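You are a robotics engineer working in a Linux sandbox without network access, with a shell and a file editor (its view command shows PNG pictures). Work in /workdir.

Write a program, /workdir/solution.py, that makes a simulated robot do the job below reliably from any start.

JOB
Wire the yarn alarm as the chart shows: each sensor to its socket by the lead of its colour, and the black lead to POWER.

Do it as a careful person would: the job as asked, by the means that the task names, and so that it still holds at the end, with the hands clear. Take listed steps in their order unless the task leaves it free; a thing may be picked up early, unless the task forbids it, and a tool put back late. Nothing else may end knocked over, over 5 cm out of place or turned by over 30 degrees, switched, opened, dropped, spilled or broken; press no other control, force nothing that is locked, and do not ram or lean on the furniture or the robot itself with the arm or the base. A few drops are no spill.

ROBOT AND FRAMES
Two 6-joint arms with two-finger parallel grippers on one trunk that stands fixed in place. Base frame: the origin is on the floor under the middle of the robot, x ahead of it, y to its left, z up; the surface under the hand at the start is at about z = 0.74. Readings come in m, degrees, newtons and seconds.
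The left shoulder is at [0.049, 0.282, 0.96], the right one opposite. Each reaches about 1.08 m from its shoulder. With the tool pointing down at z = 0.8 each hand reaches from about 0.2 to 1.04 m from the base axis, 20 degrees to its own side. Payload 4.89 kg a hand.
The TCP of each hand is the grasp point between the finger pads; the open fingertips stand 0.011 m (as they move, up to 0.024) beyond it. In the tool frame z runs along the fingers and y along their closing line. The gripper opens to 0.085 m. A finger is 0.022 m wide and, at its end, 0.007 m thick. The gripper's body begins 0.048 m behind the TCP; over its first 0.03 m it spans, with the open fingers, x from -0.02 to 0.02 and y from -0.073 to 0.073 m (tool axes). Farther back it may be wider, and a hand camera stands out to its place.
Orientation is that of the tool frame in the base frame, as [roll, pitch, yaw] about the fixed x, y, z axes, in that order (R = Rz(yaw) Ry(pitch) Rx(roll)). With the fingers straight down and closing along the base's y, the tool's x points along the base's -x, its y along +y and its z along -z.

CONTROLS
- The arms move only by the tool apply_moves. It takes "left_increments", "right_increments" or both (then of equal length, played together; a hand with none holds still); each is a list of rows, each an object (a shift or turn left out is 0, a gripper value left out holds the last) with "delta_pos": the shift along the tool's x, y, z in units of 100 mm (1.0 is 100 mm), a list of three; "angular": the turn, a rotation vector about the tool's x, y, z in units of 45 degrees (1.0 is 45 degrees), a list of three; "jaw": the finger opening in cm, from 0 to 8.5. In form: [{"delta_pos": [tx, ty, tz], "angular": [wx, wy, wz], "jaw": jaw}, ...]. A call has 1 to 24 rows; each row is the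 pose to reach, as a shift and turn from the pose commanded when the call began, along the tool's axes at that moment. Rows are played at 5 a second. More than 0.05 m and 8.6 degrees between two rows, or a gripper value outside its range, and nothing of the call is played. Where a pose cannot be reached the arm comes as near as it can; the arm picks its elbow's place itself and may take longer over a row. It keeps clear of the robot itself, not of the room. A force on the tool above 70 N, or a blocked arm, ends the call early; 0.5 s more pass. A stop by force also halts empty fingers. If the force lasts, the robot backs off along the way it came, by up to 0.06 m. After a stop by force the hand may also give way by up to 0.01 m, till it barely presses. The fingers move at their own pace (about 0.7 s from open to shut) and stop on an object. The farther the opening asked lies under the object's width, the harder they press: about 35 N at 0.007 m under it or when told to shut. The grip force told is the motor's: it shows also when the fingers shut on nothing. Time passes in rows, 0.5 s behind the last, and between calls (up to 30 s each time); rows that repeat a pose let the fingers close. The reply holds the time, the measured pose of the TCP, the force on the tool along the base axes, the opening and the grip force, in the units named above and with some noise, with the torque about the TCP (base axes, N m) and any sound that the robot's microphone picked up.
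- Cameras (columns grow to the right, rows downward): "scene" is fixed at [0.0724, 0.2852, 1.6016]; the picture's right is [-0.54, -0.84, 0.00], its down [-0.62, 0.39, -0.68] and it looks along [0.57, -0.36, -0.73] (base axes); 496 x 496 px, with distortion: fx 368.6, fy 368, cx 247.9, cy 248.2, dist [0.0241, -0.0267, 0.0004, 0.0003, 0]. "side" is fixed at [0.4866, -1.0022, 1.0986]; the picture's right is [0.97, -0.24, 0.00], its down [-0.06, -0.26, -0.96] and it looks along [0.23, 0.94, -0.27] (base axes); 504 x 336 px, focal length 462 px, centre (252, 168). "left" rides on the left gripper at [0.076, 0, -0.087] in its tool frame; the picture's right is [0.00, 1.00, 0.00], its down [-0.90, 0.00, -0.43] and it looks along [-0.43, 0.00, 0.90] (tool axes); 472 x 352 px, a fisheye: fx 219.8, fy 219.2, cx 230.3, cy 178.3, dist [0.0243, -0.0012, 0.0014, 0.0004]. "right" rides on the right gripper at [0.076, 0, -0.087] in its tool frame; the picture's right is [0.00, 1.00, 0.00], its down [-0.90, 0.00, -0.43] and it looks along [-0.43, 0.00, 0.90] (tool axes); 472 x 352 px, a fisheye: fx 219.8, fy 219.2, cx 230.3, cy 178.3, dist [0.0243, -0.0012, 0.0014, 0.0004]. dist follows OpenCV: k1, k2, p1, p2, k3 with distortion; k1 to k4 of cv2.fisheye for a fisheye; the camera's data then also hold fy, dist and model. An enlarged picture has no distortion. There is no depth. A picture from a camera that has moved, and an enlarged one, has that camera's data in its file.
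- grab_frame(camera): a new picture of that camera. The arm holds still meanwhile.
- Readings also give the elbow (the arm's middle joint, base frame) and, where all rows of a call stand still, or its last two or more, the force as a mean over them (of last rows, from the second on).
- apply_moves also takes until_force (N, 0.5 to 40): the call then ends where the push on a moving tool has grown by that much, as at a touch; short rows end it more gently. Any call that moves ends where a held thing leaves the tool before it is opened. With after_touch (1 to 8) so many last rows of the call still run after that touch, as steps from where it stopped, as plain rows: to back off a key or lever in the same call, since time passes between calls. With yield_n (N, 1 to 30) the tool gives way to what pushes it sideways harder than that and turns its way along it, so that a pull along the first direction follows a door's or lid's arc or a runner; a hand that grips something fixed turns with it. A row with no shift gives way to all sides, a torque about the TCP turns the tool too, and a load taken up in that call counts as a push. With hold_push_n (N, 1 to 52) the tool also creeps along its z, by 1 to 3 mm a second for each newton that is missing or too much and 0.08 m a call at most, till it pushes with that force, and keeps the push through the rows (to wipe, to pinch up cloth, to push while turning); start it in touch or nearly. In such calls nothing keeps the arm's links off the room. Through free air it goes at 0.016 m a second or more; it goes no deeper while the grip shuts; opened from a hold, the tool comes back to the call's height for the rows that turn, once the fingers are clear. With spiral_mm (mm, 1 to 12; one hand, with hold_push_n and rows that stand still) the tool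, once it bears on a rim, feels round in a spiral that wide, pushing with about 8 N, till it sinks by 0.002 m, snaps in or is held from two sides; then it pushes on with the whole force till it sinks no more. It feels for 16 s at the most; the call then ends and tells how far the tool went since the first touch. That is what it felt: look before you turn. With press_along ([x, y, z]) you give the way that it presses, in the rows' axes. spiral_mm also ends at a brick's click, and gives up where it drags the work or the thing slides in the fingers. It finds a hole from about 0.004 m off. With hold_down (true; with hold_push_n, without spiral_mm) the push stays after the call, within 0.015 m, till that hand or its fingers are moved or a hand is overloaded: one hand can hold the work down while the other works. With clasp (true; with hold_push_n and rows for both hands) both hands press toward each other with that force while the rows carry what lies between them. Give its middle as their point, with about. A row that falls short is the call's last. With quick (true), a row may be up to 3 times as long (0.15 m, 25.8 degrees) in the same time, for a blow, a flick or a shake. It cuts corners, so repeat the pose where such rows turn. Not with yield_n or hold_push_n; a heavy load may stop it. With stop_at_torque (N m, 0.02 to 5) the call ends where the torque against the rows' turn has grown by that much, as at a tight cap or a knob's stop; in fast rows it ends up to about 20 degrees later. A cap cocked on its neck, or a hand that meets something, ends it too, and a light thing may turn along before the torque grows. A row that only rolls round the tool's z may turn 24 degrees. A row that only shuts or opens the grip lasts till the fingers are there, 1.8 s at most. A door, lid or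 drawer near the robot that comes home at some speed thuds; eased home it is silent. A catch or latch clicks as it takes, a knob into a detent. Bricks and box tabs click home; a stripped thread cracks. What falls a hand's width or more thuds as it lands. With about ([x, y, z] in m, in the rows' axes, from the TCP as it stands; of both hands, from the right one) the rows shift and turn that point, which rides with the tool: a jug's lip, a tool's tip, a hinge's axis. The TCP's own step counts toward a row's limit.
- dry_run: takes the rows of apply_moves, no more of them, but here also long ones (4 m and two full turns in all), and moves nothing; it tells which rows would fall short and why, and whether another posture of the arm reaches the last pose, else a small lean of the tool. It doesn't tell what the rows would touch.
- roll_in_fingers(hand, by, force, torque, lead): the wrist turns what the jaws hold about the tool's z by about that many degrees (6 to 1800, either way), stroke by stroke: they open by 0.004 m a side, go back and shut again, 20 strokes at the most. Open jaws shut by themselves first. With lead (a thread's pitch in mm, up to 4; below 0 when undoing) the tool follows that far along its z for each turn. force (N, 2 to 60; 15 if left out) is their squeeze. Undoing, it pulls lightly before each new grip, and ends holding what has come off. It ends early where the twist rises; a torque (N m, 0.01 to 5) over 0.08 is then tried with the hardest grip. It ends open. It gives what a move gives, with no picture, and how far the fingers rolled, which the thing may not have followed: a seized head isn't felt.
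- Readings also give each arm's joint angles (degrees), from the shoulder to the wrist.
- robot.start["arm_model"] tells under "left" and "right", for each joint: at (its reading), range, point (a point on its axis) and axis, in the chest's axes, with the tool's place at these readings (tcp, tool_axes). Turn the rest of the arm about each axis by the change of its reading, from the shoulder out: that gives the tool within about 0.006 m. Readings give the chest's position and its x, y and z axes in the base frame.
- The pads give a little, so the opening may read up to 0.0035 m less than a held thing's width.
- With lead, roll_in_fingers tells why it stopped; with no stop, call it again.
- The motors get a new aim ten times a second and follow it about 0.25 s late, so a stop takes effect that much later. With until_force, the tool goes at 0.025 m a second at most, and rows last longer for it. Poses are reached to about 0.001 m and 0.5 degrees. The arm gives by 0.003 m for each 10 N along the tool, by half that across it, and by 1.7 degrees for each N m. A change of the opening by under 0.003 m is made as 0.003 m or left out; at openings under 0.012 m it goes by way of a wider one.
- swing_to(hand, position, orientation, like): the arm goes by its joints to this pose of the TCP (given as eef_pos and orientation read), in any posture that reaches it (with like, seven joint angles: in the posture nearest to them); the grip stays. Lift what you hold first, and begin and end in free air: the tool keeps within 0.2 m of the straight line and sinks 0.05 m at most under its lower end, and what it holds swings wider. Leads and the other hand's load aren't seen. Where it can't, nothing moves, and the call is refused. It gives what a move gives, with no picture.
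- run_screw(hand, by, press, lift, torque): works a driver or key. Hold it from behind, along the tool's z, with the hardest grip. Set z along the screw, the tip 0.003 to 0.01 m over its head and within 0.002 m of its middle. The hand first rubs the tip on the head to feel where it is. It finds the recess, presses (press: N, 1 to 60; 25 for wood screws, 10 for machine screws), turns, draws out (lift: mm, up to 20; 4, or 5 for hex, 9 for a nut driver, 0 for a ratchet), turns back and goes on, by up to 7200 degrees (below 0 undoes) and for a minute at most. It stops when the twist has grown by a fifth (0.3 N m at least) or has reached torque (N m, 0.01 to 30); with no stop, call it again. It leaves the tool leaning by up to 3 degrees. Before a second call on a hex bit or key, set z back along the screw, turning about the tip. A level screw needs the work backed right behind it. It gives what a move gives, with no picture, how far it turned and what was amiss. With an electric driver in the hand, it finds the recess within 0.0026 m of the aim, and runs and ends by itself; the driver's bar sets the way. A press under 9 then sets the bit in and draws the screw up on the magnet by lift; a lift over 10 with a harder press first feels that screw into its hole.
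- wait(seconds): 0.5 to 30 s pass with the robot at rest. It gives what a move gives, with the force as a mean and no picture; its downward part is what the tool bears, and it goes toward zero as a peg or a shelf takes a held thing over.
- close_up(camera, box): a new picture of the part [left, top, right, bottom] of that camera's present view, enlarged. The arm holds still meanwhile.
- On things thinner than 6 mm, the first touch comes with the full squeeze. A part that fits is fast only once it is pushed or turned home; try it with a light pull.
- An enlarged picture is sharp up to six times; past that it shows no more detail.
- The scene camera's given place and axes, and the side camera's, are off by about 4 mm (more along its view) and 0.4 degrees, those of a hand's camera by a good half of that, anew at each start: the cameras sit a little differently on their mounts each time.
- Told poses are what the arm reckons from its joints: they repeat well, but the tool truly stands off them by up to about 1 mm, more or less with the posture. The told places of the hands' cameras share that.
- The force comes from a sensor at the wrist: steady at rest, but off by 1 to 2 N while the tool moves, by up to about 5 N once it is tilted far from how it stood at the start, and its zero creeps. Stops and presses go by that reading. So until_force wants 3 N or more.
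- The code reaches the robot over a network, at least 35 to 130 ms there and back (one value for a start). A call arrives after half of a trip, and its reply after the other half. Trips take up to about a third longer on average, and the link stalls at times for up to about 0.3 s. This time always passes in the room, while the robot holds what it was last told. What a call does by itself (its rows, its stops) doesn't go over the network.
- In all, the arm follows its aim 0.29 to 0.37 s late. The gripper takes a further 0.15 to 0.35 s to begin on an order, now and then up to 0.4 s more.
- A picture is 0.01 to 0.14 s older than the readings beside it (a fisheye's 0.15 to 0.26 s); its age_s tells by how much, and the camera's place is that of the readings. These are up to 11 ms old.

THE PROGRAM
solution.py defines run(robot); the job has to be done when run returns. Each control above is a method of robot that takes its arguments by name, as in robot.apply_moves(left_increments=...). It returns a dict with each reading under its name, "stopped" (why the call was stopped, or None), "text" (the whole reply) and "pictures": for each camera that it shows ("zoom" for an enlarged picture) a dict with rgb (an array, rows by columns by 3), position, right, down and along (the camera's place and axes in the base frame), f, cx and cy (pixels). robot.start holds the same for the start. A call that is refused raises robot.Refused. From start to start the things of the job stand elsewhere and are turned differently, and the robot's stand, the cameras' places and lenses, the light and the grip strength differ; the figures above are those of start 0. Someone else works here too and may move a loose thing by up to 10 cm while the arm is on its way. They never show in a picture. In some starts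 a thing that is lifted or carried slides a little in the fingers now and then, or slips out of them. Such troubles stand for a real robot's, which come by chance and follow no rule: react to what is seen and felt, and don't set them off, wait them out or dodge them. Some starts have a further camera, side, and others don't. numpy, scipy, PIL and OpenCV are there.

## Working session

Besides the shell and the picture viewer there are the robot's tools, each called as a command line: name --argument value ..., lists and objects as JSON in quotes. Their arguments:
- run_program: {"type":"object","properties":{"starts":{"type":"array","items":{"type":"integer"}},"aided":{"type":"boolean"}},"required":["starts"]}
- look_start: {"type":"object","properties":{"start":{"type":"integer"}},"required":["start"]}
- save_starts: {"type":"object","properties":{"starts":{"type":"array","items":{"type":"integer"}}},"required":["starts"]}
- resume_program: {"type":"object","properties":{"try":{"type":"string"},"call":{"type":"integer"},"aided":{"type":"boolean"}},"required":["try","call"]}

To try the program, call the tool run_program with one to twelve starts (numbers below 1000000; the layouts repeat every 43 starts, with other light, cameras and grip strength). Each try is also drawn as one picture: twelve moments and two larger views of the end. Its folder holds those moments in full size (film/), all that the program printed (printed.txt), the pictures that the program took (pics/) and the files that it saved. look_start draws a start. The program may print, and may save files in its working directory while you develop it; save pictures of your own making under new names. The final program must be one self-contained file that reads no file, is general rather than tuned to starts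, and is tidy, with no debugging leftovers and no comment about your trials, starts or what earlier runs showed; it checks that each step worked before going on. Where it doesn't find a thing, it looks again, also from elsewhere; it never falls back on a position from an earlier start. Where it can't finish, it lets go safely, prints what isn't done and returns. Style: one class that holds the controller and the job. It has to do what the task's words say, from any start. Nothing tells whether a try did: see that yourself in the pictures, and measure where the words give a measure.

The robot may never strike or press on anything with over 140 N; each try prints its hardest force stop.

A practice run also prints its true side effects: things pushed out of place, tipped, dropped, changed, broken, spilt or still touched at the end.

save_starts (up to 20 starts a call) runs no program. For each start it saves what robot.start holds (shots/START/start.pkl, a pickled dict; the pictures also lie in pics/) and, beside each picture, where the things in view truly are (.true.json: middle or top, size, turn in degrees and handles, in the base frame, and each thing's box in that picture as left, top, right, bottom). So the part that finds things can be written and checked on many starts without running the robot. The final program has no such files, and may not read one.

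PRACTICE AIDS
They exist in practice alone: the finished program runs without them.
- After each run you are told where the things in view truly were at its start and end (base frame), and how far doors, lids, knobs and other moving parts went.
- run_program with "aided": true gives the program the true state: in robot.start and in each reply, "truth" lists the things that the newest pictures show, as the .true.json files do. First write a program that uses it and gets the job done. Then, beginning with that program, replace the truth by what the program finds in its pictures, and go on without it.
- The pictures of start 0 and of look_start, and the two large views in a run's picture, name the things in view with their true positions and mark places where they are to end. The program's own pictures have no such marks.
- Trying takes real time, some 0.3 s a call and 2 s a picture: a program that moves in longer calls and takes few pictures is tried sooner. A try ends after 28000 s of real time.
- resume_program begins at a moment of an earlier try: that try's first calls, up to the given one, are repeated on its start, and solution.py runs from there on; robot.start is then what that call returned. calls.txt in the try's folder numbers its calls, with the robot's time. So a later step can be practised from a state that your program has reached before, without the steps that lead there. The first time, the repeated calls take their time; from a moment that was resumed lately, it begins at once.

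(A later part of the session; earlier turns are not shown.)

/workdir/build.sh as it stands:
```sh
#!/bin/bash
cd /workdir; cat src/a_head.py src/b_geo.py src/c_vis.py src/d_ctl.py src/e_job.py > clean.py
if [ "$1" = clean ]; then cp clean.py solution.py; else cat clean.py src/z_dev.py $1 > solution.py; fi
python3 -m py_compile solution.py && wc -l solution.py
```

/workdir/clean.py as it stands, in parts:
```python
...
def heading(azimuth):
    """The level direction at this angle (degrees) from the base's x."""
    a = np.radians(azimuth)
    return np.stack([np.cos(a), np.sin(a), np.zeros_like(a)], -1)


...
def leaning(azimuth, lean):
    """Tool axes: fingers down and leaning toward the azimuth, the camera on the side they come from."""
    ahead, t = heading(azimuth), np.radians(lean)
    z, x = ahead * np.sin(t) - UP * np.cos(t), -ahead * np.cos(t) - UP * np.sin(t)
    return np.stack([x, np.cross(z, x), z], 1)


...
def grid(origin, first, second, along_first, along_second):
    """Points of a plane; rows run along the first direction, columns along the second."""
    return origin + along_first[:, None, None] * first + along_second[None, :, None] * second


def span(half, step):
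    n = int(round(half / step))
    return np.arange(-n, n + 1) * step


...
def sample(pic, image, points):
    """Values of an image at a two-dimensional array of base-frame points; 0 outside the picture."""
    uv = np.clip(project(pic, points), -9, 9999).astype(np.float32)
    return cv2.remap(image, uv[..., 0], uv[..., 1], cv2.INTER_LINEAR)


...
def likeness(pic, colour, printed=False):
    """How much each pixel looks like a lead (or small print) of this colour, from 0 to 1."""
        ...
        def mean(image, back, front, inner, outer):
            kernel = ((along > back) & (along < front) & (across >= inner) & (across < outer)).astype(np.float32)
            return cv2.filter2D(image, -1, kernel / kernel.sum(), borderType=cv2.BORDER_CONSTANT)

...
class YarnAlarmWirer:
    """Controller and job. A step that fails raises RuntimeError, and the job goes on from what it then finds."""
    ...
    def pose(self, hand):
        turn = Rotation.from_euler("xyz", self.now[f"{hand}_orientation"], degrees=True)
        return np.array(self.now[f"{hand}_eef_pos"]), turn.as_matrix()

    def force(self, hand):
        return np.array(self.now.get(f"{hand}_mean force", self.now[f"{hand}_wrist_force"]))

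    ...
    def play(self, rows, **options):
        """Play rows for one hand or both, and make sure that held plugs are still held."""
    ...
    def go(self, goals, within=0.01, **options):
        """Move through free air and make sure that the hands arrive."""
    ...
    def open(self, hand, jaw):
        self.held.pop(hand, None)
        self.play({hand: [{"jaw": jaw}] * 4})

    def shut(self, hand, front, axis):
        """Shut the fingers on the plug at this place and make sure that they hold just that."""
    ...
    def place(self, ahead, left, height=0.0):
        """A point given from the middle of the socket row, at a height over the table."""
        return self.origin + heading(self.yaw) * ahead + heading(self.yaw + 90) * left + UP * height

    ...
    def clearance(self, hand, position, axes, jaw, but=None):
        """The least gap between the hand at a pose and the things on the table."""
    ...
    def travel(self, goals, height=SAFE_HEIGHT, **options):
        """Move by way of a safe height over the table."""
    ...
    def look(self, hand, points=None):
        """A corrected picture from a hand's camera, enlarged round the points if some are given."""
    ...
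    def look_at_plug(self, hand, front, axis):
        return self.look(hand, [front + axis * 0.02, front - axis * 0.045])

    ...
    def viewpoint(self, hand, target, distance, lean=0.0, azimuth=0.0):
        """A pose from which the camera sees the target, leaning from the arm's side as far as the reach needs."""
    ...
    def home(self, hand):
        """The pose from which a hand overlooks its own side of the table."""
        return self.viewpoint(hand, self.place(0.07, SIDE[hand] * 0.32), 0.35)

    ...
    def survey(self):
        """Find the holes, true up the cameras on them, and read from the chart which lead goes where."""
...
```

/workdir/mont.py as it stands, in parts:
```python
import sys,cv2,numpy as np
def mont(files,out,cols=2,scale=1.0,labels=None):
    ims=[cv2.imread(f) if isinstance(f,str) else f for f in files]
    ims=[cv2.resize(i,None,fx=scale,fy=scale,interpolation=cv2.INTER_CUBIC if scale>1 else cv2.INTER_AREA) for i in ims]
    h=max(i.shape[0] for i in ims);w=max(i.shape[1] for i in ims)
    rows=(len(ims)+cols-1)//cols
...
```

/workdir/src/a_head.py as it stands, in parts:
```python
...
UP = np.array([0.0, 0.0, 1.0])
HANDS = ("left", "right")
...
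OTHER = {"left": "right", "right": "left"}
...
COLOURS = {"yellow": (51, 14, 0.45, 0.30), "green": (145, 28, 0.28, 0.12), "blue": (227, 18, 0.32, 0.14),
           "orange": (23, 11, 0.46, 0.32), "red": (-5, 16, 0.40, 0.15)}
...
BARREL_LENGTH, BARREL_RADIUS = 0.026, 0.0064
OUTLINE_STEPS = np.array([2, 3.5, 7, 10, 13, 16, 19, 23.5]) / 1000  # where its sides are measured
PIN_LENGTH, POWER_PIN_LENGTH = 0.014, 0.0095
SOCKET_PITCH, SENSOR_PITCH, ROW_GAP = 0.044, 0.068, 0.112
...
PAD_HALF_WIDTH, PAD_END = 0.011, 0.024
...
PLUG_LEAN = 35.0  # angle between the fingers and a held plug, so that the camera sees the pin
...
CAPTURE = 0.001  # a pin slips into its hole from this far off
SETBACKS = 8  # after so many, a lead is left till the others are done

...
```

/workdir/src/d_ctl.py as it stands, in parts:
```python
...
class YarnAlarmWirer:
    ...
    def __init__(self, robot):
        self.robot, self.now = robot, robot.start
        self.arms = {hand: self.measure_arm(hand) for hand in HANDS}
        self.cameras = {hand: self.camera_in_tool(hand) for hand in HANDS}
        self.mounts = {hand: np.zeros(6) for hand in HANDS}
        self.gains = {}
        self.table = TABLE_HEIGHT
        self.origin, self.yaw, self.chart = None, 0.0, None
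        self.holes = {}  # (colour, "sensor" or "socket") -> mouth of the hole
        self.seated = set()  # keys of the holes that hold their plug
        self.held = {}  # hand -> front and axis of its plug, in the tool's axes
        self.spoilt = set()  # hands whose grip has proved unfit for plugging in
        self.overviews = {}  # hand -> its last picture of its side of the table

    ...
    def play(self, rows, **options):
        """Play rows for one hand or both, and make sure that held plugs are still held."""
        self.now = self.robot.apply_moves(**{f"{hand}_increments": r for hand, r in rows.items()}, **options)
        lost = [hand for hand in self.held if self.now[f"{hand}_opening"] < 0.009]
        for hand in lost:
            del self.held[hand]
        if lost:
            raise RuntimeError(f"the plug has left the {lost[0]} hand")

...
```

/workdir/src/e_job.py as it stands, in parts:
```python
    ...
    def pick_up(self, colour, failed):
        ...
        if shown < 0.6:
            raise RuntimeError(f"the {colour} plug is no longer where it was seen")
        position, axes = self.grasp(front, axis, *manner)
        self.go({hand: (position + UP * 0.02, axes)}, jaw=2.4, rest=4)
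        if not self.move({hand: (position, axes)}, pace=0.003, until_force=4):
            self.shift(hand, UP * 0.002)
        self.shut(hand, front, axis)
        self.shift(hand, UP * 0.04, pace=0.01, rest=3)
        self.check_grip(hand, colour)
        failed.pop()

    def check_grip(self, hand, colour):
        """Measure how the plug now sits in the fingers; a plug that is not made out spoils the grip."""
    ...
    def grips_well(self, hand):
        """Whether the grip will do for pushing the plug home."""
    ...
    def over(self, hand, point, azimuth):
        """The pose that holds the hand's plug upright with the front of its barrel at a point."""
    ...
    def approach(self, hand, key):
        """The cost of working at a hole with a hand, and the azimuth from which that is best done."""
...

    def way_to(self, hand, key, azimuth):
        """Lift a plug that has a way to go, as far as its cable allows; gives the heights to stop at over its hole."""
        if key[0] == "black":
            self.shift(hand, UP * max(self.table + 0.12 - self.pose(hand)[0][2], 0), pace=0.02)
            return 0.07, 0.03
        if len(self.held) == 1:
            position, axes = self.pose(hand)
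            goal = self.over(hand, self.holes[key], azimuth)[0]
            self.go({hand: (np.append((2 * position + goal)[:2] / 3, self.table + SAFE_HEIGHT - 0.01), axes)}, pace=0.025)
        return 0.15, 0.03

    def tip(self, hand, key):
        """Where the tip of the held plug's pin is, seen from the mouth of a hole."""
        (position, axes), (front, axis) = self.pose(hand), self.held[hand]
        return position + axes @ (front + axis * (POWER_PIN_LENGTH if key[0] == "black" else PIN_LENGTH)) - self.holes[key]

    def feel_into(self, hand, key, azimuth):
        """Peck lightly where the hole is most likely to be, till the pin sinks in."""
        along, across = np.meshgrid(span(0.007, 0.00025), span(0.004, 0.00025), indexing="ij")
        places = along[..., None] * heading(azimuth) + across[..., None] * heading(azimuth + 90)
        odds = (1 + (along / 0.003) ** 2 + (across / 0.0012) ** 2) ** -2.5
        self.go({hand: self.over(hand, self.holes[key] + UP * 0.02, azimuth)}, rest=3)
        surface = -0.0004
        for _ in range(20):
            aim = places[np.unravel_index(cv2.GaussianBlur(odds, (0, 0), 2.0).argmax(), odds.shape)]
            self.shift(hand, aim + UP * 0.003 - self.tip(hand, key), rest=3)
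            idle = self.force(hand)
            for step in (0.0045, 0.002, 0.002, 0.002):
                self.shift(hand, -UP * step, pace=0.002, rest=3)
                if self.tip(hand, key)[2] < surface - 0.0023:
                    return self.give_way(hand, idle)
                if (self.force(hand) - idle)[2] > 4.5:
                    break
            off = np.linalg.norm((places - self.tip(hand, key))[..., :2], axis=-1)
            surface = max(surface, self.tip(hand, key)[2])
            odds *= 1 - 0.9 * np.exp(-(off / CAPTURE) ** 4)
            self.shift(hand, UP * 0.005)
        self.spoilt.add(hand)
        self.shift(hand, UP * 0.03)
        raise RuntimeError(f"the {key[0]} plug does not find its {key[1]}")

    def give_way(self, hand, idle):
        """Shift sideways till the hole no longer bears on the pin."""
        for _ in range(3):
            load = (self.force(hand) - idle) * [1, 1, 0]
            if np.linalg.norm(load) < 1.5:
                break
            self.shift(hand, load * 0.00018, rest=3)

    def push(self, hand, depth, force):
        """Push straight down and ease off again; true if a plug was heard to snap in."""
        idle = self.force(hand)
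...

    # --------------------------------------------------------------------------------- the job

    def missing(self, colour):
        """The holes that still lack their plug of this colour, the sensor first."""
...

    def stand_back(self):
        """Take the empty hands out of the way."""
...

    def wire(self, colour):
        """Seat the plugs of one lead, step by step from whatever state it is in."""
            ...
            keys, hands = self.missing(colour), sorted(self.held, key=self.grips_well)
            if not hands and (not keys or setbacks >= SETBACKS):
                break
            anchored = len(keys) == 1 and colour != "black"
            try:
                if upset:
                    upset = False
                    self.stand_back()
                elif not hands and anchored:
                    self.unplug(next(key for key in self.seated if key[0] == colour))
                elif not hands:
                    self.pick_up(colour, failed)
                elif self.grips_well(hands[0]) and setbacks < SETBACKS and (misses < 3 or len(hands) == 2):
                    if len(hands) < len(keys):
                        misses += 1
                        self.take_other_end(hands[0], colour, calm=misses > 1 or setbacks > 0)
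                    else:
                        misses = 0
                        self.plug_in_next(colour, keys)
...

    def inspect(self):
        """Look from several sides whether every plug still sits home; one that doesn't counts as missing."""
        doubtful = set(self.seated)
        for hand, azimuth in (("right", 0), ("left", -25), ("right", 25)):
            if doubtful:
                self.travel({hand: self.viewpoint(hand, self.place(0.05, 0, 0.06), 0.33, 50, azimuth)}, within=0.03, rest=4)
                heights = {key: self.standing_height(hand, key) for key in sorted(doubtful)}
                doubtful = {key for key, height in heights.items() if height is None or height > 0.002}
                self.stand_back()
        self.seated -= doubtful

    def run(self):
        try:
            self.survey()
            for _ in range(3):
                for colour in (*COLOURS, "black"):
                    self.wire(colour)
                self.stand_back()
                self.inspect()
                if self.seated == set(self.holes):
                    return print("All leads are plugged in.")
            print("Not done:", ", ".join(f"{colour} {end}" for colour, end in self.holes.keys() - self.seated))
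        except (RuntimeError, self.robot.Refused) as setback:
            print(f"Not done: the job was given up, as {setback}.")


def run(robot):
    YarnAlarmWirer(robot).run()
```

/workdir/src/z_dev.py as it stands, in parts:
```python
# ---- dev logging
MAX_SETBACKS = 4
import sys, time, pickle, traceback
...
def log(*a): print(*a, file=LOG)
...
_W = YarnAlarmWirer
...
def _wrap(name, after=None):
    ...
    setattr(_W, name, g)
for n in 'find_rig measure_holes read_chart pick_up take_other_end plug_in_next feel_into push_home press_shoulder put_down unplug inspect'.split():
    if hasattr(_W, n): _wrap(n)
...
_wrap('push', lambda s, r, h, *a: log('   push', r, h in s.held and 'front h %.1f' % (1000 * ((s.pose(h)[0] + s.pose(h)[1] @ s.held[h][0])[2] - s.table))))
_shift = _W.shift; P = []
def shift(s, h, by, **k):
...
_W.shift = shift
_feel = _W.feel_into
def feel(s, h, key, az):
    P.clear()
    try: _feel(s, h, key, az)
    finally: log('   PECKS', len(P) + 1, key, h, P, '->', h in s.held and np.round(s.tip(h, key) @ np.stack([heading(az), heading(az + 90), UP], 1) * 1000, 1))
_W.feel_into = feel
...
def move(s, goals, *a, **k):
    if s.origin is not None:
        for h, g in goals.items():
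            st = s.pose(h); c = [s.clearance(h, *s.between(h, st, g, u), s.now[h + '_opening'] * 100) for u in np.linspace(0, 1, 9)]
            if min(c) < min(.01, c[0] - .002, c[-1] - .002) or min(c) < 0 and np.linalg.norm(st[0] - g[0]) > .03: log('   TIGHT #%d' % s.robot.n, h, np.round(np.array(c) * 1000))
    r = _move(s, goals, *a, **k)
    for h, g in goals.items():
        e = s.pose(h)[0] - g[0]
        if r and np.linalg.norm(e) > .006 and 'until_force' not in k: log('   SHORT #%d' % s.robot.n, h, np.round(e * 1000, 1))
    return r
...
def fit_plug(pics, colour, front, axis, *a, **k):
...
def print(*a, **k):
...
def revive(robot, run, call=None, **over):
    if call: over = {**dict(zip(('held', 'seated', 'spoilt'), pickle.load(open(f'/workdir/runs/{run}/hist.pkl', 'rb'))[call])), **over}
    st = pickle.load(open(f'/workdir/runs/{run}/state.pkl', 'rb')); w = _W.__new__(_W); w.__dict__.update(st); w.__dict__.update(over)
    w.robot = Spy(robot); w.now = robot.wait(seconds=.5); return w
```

```bash
cd /workdir && cp -r src src_020 && python3 - <<'E'
s=open('src/e_job.py').read()
a=s.index("        self.check_grip(hand, colour)\n        if not self.grips_well(hand):\n            raise RuntimeError(f\"the {colour} plug has shifted")
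b=s.index("    def way_to(")
s=s[:a]+'''        self.clear_hole(hand, key, azimuth)
        self.check_grip(hand, colour)
        if not self.grips_well(hand):
            raise RuntimeError(f"the {colour} plug has shifted in the fingers")
        self.feel_into(hand, key, azimuth)
        self.push_home(hand, key, azimuth)

'''+s[b:]
a=s.index("    def tip(self")
b=s.index("    # --------------------------------------------------------------------------------- the job")
s=s[:a]+'''    def tip(self, hand, key):
        """Where the tip of the held plug's pin is, seen from the mouth of a hole."""
        (position, axes), (front, axis) = self.pose(hand), self.held[hand]
        return position + axes @ (front + axis * (POWER_PIN_LENGTH if key[0] == "black" else PIN_LENGTH)) - self.holes[key]

    def cable_by(self, hand, key):
        """The direction from a hole to a cable that would be caught under the plug's barrel, or None."""
        hole = self.holes[key]
        plane = grid(hole + UP * CABLE_RADIUS, heading(0), heading(90), span(0.01, 0.0005), span(0.01, 0.0005))
        pic, offsets = self.look(hand, plane.reshape(-1, 3)), (plane - hole) * [1, 1, 0]
        distances = np.linalg.norm(offsets, axis=-1)
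        for colour in COLOURS:
            seen = (sample(pic, likeness(pic, colour), plane) > 0.5) & (distances < 0.009)
            if np.sum(seen & (distances < 0.007)) > 12:
                middle = offsets[seen].mean(0)
                across = np.linalg.svd(offsets[seen] - middle, full_matrices=False)[2][1]
                return across if across @ middle > 0 else -across
        return None

    def clear_hole(self, hand, key, azimuth):
        """Sweep cables away from a hole with the pin of the held plug, each time farther or the other way."""
        hole, hover = self.holes[key], self.pose(hand)
        for length, sense in ((0.025, 1), (0.045, 1), (0.045, -1), (0.06, 1), (0.06, -1)):
            way = self.cable_by(hand, key)
            if way is None:
                return
            way, low = way * sense, hover[0] - self.tip(hand, key) + UP * 0.0013
            while length > 0.012 and self.clearance(hand, low + way * length, hover[1], 1.3) < 0.001:
                length -= 0.002
            for position in (low - way * 0.012 + UP * 0.012, low - way * 0.012, low + way * length):
                if not self.move({hand: (position, hover[1])}, pace=0.005, until_force=5):
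                    break
            self.shift(hand, UP * 0.015, pace=0.008)
            self.go({hand: hover}, pace=0.01, rest=4)

    def peck(self, hand, key, aim, floor):
        """Lower the pin at a place by a hole till it bears lightly; true if it sinks under the floor instead."""
        self.shift(hand, aim + UP * 0.003 - self.tip(hand, key), rest=3)
        idle = self.force(hand)
        for step in (0.0045, 0.002, 0.002, 0.002):
            self.shift(hand, -UP * step, pace=0.002, rest=3)
            if self.tip(hand, key)[2] < floor:
                self.give_way(hand, idle)
                return True
            if (self.force(hand) - idle)[2] > 4.5:
                break
        return False

    def feel_into(self, hand, key, azimuth):
        """Touch the surface beside the hole, then peck where the hole is most likely to be till the pin sinks in."""
        along, across = np.meshgrid(span(0.007, 0.00025), span(0.004, 0.00025), indexing="ij")
        places = along[..., None] * heading(azimuth) + across[..., None] * heading(azimuth + 90)
        odds = (1 + (along / 0.003) ** 2 + (across / 0.0012) ** 2) ** -2.5
        self.go({hand: self.over(hand, self.holes[key] + UP * 0.02, azimuth)}, rest=3)
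        if not self.peck(hand, key, heading(azimuth + 90) * 0.005, -0.0035):
            floor = min(self.tip(hand, key)[2], 0.001) - (0.0017 if key[0] == "black" else 0.0023)
            for _ in range(20):
                self.shift(hand, UP * 0.005)
                aim = places[np.unravel_index(cv2.GaussianBlur(odds, (0, 0), 2.0).argmax(), odds.shape)]
                if self.peck(hand, key, aim, floor):
                    return
                off = np.linalg.norm((places - self.tip(hand, key))[..., :2], axis=-1)
                odds *= 1 - 0.9 * np.exp(-(off / CAPTURE) ** 4)
        self.spoilt.add(hand)
        self.shift(hand, UP * 0.03)
        raise RuntimeError(f"the {key[0]} plug does not find its {key[1]}")

    def give_way(self, hand, idle):
        """Shift sideways till the hole no longer bears on the pin."""
        for _ in range(3):
            load = (self.force(hand) - idle) * [1, 1, 0]
            if np.linalg.norm(load) < 1.5:
                break
            self.shift(hand, load * 0.00018, rest=3)

    def push(self, hand, depth, force):
        """Push straight down and ease off again; true if a plug was heard to snap in."""
        aim = self.pose(hand)[0][2] - depth
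        stopped = not self.shift(hand, -UP * depth, pace=0.002, rest=2, until_force=force)
        snapped = "snap" in str(self.now.get("heard"))
        if not stopped:
            self.shift(hand, UP * (self.pose(hand)[0][2] - aim), rest=2)
        return snapped

    def push_home(self, hand, key, azimuth):
        """Push the plug till it snaps in, by its barrel or else by its shoulder."""
        position, axes = self.pose(hand)
        snapped = self.push(hand, (position + axes @ self.held[hand][0] - self.holes[key])[2] + 0.012, 25)
        self.open(hand, 2.4)
        if not snapped:
            snapped = self.press_shoulder(hand, key, azimuth)
        self.back_off(hand)
        self.make_sure(hand, key, azimuth, snapped)

    def back_off(self, hand):
        self.shift(hand, self.pose(hand)[1][:, 2] * -0.06, pace=0.015, rest=4)

    def make_sure(self, hand, key, azimuth, snapped=False):
        """Look that a plug is home. One that stands proud is pressed, and drawn out again if that doesn't help."""
        self.seated.discard(key)
        height = self.standing_height(hand, key)
        if height is not None and height > HOME and not snapped:
            self.press_shoulder(hand, key, azimuth)
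            self.back_off(hand)
            height = self.standing_height(hand, key)
        if height is None and not snapped:
            raise RuntimeError(f"no {key[0]} plug is in its {key[1]}")
        if height is not None and height > HOME:
            self.draw_out(hand, key, azimuth, height)
            raise RuntimeError(f"the {key[0]} plug does not go home in its {key[1]}")
        self.seated.add(key)
        self.travel({hand: self.home(hand)}, within=0.03, jaw=8.5)

    def press_shoulder(self, hand, key, azimuth):
        """Shut the fingers on the plug's boot and press on the back of its barrel."""
        axes = leaning(azimuth, PLUG_LEAN)
        corner = self.holes[key] + UP * (BARREL_LENGTH + 0.012)
        self.go({hand: (corner - axes @ [PAD_HALF_WIDTH - 0.001, 0, PAD_END], axes)}, pace=0.01, rest=3)
        self.play({hand: [{"jaw": 0.0}] * 5})
        snapped = self.push(hand, 0.026, 32)
        self.open(hand, 2.4)
        return snapped

    def standing_height(self, hand, key):
        """How high the barrel of a plug stands over its hole, or None if no plug is seen there."""
        hole = self.holes[key]
        pic = self.look_at_plug(hand, hole, -UP)
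        fits = [fit_plug([pic], key[0], hole + UP * up, -UP, [0.0006, 0.0006, 0.004], 0.02) for up in (0.002, 0.009)]
        front, _, shown = max(fits, key=lambda fit: fit[2] + 0.1 * (fit is fits[0]))
        return (front - hole)[2] if shown > 0.5 else None

    def come_to(self, key):
        """Bring the handier of the two empty hands close to a hole; gives that hand and its azimuth."""
        _, azimuth, hand = min((*self.approach(hand, key), hand) for hand in HANDS)
        self.travel({OTHER[hand]: self.home(OTHER[hand])}, within=0.03, jaw=8.5)
        position, axes = self.over(hand, self.holes[key], azimuth)
        self.go({hand: self.pose(hand)}, jaw=2.4)
        self.travel({hand: (position - axes[:, 2] * 0.06, axes)}, pace=0.03, rest=4)
        return hand, azimuth

    def draw_out(self, hand, key, azimuth, height):
        """Take a plug that stands in its hole by the barrel and draw it out."""
        position, axes = self.over(hand, self.holes[key], azimuth)
        self.move({hand: (position + UP * (height + 0.002), axes)}, pace=0.005, until_force=6)
        self.shut(hand, self.holes[key] + UP * height, -UP)
        self.seated.discard(key)
        self.shift(hand, UP * 0.04, pace=0.004, rest=3)
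        self.check_grip(hand, key[0])

    def unplug(self, key):
        """Take a seated plug out again, so as to get hold of its lead."""
        hand, azimuth = self.come_to(key)
        height = self.standing_height(hand, key)
        if height is None:
            self.seated.remove(key)
            raise RuntimeError(f"no {key[0]} plug is in its {key[1]}")
        self.draw_out(hand, key, azimuth, height)

'''+s[b:]
a=s.index("    def inspect(self):")
s=s[:a]+'''    def inspect(self):
        """Look from several sides whether every plug still sits home; gives the holes where that is in doubt."""
        doubtful, self.popped = set(self.seated), False
        for hand, azimuth in (("right", 0), ("left", -25), ("right", 25)):
            if doubtful:
                self.travel({hand: self.viewpoint(hand, self.place(0.05, 0, 0.06), 0.33, 50, azimuth)}, within=0.03, rest=4)
                heights = {key: self.standing_height(hand, key) for key in sorted(doubtful)}
                doubtful = {key for key, height in heights.items() if height is None or height > HOME}
                self.stand_back()
        return doubtful

    def run(self):
        try:
            self.survey()
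            failures = dict.fromkeys((*COLOURS, "black"), 0)
            for _ in range(16):
                colours = [colour for colour, count in failures.items() if self.missing(colour) and count < 3]
                if not colours:
                    break
                colour = min(colours, key=failures.get)
                self.wire(colour)
                failures[colour] += bool(self.missing(colour))
                if self.popped or len(colours) == 1:
                    self.doubtful = self.inspect()
                    while self.doubtful:
                        self.wire(min(self.doubtful)[0])
        except (RuntimeError, self.robot.Refused) as setback:
            print(f"The job was given up, as {setback}.")
        undone = [f"{colour} plug in its {end}" for colour, end in self.holes if (colour, end) not in self.seated]
        print("All leads are plugged in." if self.holes and not undone else "Not done: " + (", ".join(undone) or "all leads"))


def run(robot):
    YarnAlarmWirer(robot).run()
'''
open('src/e_job.py','w').write(s)
E
sed -n '/def missing/,/def inspect/p' src/e_job.py | head -5
```

```text
    def missing(self, colour):
        """The holes that still lack their plug of this colour, the sensor first."""
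        return [key for key in self.holes if key[0] == colour and key not in self.seated]

    def stand_back(self):
```

```bash
cd /workdir && python3 - <<'E'
s=open('src/e_job.py').read()
a=s.index("    def push_home(self")
b=s.index("    def press_shoulder(self")
s=s[:a]+'''    def push_home(self, hand, key, azimuth):
        """Push the plug in by its barrel, or else by its shoulder; one that still stands proud is drawn out again."""
        position, axes = self.pose(hand)
        snapped = self.push(hand, (position + axes @ self.held[hand][0] - self.holes[key])[2] + 0.012, 25)
        self.open(hand, 2.4)
        for again in (False, True):
            if again or not snapped:
                snapped = self.press_shoulder(hand, key, azimuth)
            self.shift(hand, axes[:, 2] * -0.06, pace=0.015, rest=4)
            height = self.standing_height(hand, key)
            if snapped if height is None else height < HOME:
                self.seated.add(key)
                return self.travel({hand: self.home(hand)}, within=0.03, jaw=8.5)
            if snapped or height is None:
                break
        if height is not None:
            self.draw_out(hand, key, azimuth, height)
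        raise RuntimeError(f"the {key[0]} plug does not go home in its {key[1]}")

'''+s[b:]
s=s.replace('''        """Take a seated plug out again, so as to get hold of its lead."""
        hand, azimuth = self.come_to(key)
        height = self.standing_height(hand, key)
        if height is None:
            self.seated.remove(key)
''','''        """Take a plug out of its hole again, so as to get hold of its lead."""
        hand, azimuth = self.come_to(key)
        height = self.standing_height(hand, key)
        self.proud.discard(key)
        if height is None:
            self.seated.discard(key)
''')
s=s.replace('''                elif not hands and anchored:
                    self.unplug(next(key for key in self.seated if key[0] == colour))
''','''                elif not hands and (anchored or self.proud.intersection(keys)):
                    self.unplug(next(key for key in (*self.proud, *self.seated) if key[0] == colour))
''')
a=s.index("    def inspect(self):")
s=s[:a]+'''    def inspect(self):
        """Look whether every plug still sits home, from several sides and then from close by."""
        doubtful, self.popped = set(self.seated), False
        for hand, azimuth in (("right", 0), ("left", -25), ("right", 25)):
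            if doubtful:
                self.travel({hand: self.viewpoint(hand, self.place(0.05, 0, 0.06), 0.33, 50, azimuth)}, within=0.03, rest=4)
                heights = {key: self.standing_height(hand, key) for key in sorted(doubtful)}
                doubtful = {key for key, height in heights.items() if height is None or height > HOME}
                self.stand_back()
        for key in sorted(doubtful):
            height = self.standing_height(self.come_to(key)[0], key)
            if height is None or height > HOME:
                self.seated.remove(key)
                self.proud.update([] if height is None else [key])
        self.stand_back()

    def run(self):
        failures = dict.fromkeys((*COLOURS, "black"), 0)
        try:
            self.survey()
            for _ in range(16):
                colours = [colour for colour, count in failures.items() if self.missing(colour) and count < 3]
                if not colours:
                    break
                colour = min(colours, key=failures.get)
                self.wire(colour)
                failures[colour] += bool(self.missing(colour))
                if self.popped or len(colours) == 1:
                    self.inspect()
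        except (RuntimeError, self.robot.Refused) as setback:
            print(f"The job was given up, as {setback}.")
        undone = [f"{colour} plug in its {end}" for colour, end in self.holes if (colour, end) not in self.seated]
        print("All leads are plugged in." if self.holes and not undone else "Not done: " + (", ".join(undone) or "all leads"))


def run(robot):
    YarnAlarmWirer(robot).run()
'''
open('src/e_job.py','w').write(s)
s=open('src/d_ctl.py').read()
s=s.replace('''        self.held = {}  #''','''        self.proud = set()  # keys of the holes whose plug has come part of the way out
        self.popped = False  # whether a plug was heard to come out since the last inspection
        self.held = {}  #''')
s=s.replace('''        lost = [hand for''','''        self.popped |= "pop" in str(self.now.get("heard"))
        lost = [hand for''')
open('src/d_ctl.py','w').write(s)
s=open('src/a_head.py').read()
s=s.replace("PIN_LENGTH, POWER_PIN_LENGTH = 0.014, 0.0095","PIN_LENGTH, POWER_PIN_LENGTH, CABLE_RADIUS = 0.014, 0.0095, 0.002")
s=s.replace("SETBACKS = 8","HOME = 0.0024  # a plug is home if its barrel is seen no higher than this over the hole\nSETBACKS = 8")
open('src/a_head.py','w').write(s)
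s=open('src/z_dev.py').read()
s=s.replace("press_shoulder put_down unplug inspect","press_shoulder put_down unplug draw_out come_to inspect")
a=s.index("_shift = _W.shift"); b=s.index("_feel = _W.feel_into")
s=s[:a]+'''P = []
_wrap('peck', lambda s, r, h, key, aim, floor: P.append(np.round(s.tip(h, key) * 1000, 1).tolist()))
_wrap('cable_by', lambda s, r, h, key: r is not None and log('   #%d CABLE' % s.robot.n, key, r))
'''+s[b:]
s=s.replace("log('   PECKS', len(P) + 1, key, h, P, '->', h in s.held and np.round(s.tip(h, key) @ np.stack([heading(az), heading(az + 90), UP], 1) * 1000, 1))","log('   PECKS', len(P) - 1, key, h, P)")
s=s.replace("w.__dict__.update(st);","w.__dict__.update(proud=set(), popped=False); w.__dict__.update(st);")
s=s.replace("MAX_SETBACKS = 4","MAX_SETBACKS = 7")
open('src/z_dev.py','w').write(s)
E
cat > src/x1.py <<'E'
def run(robot):
    w = revive(robot, '020_start21', call=278)
    key = ('orange', 'sensor')
    w.clear_hole('right', key, 10.)
    w.check_grip('right', 'orange')
    w.feel_into('right', key, 10.)
    w.push_home('right', key, 10.)
    w.wire('orange')
    log('end', w.seated)
E
./build.sh src/x1.py
```

```text
1303 solution.py
```

resume_program --try "runs/020_start21" --call 278 --aided true

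```text
start 21: the program ran to its end; ended at 634 s after 51 calls; force stops 0; side effects: none; picture: runs/021_start21/film.png
truly, at the start (base frame, m): red lead middle [0.75, -0.326, 0.743]; red plug middle [0.68, -0.242, 0.746], turned -158.0 degrees; red plug middle [0.723, -0.22, 0.746], turned 50.0 degrees; yellow lead middle [0.834, 0.309, 0.744]; yellow plug middle [0.866, 0.206, 0.746], turned -149.0 degrees; yellow plug middle [0.908, 0.227, 0.746], turned -151.0 degrees; blue lead middle [0.696, 0.311, 0.743]; blue plug middle [0.664, 0.207, 0.746], turned 163.0 degrees; blue plug middle [0.712, 0.203, 0.746], turned 8.0 degrees; green lead middle [0.762, 0.368, 0.743]; green plug middle [0.745, 0.259, 0.746], turned 17.0 degrees; green plug middle [0.793, 0.264, 0.747], turned -81.0 degrees; orange lead middle [0.918, -0.252, 0.743]; orange plug middle [0.908, -0.143, 0.746], turned 166.0 degrees; orange plug middle [0.955, -0.149, 0.746], turned 157.0 degrees; power lead middle [0.891, -0.357, 0.743]
truly, at the end (base frame, m): red lead middle [0.75, -0.326, 0.743]; red plug middle [0.68, -0.242, 0.746], turned -158.0 degrees; red plug middle [0.723, -0.22, 0.746], turned 50.0 degrees; yellow lead middle [0.794, 0.079, 0.897]; yellow plug middle [0.841, 0.068, 0.801], turned 70.0 degrees; yellow plug middle [0.729, 0.11, 0.791], turned 166.0 degrees; blue lead middle [0.778, 0.031, 0.838]; blue plug middle [0.729, -0.022, 0.791], turned 54.0 degrees; blue plug middle [0.841, 0.0, 0.801], turned 169.0 degrees; green lead middle [0.803, -0.107, 0.809]; green plug middle [0.841, -0.068, 0.801], turned 168.0 degrees; green plug middle [0.729, -0.066, 0.791], turned 51.0 degrees; orange lead middle [0.82, -0.045, 0.833]; orange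 plug middle [0.841, -0.136, 0.801], turned 6.0 degrees; orange plug middle [0.729, 0.022, 0.791], turned 133.0 degrees; power lead middle [0.891, -0.357, 0.743]
```

```bash
cd /workdir && cat runs/021_start21/log.txt | cut -c1-200; ls runs/021_start21/pics | grep png; python3 mont.py v/a.png 4 0.6 $(ls runs/021_start21/pics/*zoom.png | tail -8)
```

```text
   #1 CABLE ('orange', 'sensor') [ 0.2604 -0.9655 -0.    ]
   #2 right 5 |  | None [0.819, -0.128, 0.848] F [1.4, 1.7, 0.6] 0.013
   #3 right 5 |  | None [0.8193, -0.1267, 0.8367] F [1.5, 1.4, 1.4] 0.013
   #4 right 5 |  | None [0.829, -0.1636, 0.8362] F [1.0, 1.7, -0.1] 0.013
      fit 1 moved [-0.1  0.2  0. ] turn 0.4 shown 0.96 [ 0.84   -0.1336  0.8217] [-0.0038  0.0149 -0.9999]
   #8 grip right [ 2.6  0.7 35. ] ang 35.1 ok 0.013 est-true(tool) [-1.4  1.   0.2] tilt 1 est 89.1
#8 t=555 feel_into right ('orange', 'sensor') 10.0
   PECKS 2 ('orange', 'sensor') right [[-0.5, 4.7, -0.1], [-0.2, 0.8, -0.0], [1.2, 0.1, -3.5]]
#20 t=577 push_home right ('orange', 'sensor') 10.0
   #21 right 25 |  | snap [0.8236, -0.1385, 0.8203] F [-0.8, 0.5, 21.7] 0.013
   SHORT #22 right [  0.5   0.1 -11.1]
   push True front h 49.7
      fit 1 moved [-0.2  0.  -1.6] turn 0.8 shown 1.00 [ 0.8399 -0.135   0.7911] [-0.0071 -0.0116 -0.9999]
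      fit 1 moved [-0.3  0.  -8.5] turn 0.8 shown 1.00 [ 0.8398 -0.135   0.7912] [-0.0074 -0.0117 -0.9999]
   standing 0.4
#27 t=592 plug_in_next orange
      fit 1 moved [0.2 0.7 0.3] turn 0.1 shown 1.00 [0.7288 0.0233 0.8109] [ 0.0021 -0.0023 -1.    ]
   #32 grip left [10.9  0.8 31.1] ang 40.4 ok 0.013 est-true(tool) [-0.2  1.3 -1. ] tilt 2 est 89.8
#32 t=598 feel_into left ('orange', 'socket') -10.0
   PECKS 1 ('orange', 'socket') left [[0.7, 4.5, -0.3], [-1.0, -0.1, -3.0]]
#43 t=619 push_home left ('orange', 'socket') -10.0
   #44 left 25 |  | snap [0.7162, 0.024, 0.8111] F [-0.6, 4.3, 21.4] 0.013
   SHORT #45 left [  0.5  -0.1 -11.4]
   push True front h 39.8
      fit 1 moved [-0.2 -0.3 -2.3] turn 0.3 shown 1.00 [0.7283 0.0228 0.7805] [-0.0034  0.0041 -1.    ]
      fit 1 moved [-0.2 -0.3 -9.2] turn 0.3 shown 1.00 [0.7283 0.0228 0.7805] [-0.0023  0.0046 -1.    ]
   standing -0.3
end {('green', 'socket'), ('orange', 'sensor'), ('yellow', 'socket'), ('green', 'sensor'), ('yellow', 'sensor'), ('blue', 'socket'), ('blue', 'sensor'), ('orange', 'socket')}
324_zoom.png
326_zoom.png
333_zoom.png
334_zoom.png
352_zoom.png
358_zoom.png
359_zoom.png
376_zoom.png
```

View /workdir/v/a.png

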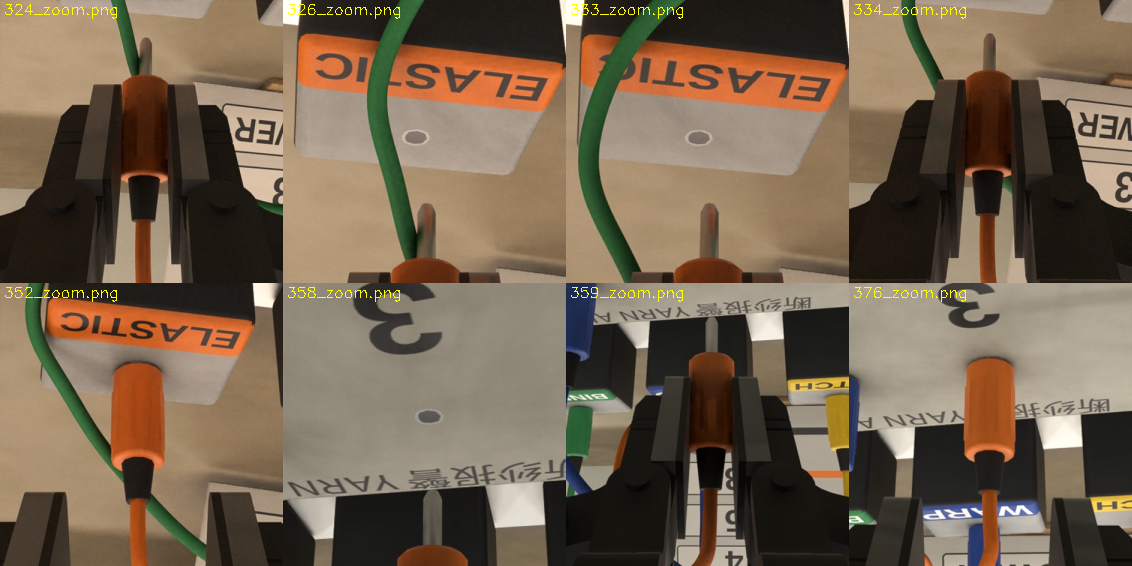

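```bash
cd /workdir && sed -i "s/if r and np.linalg.norm(e) > .006 and 'until_force' not in k:/if r and np.linalg.norm(e) > .006 and 'until_force' not in k and sys._getframe(2).f_code.co_name != 'push':/" src/z_dev.py && ./build.sh
```

```text
1294 solution.py
```

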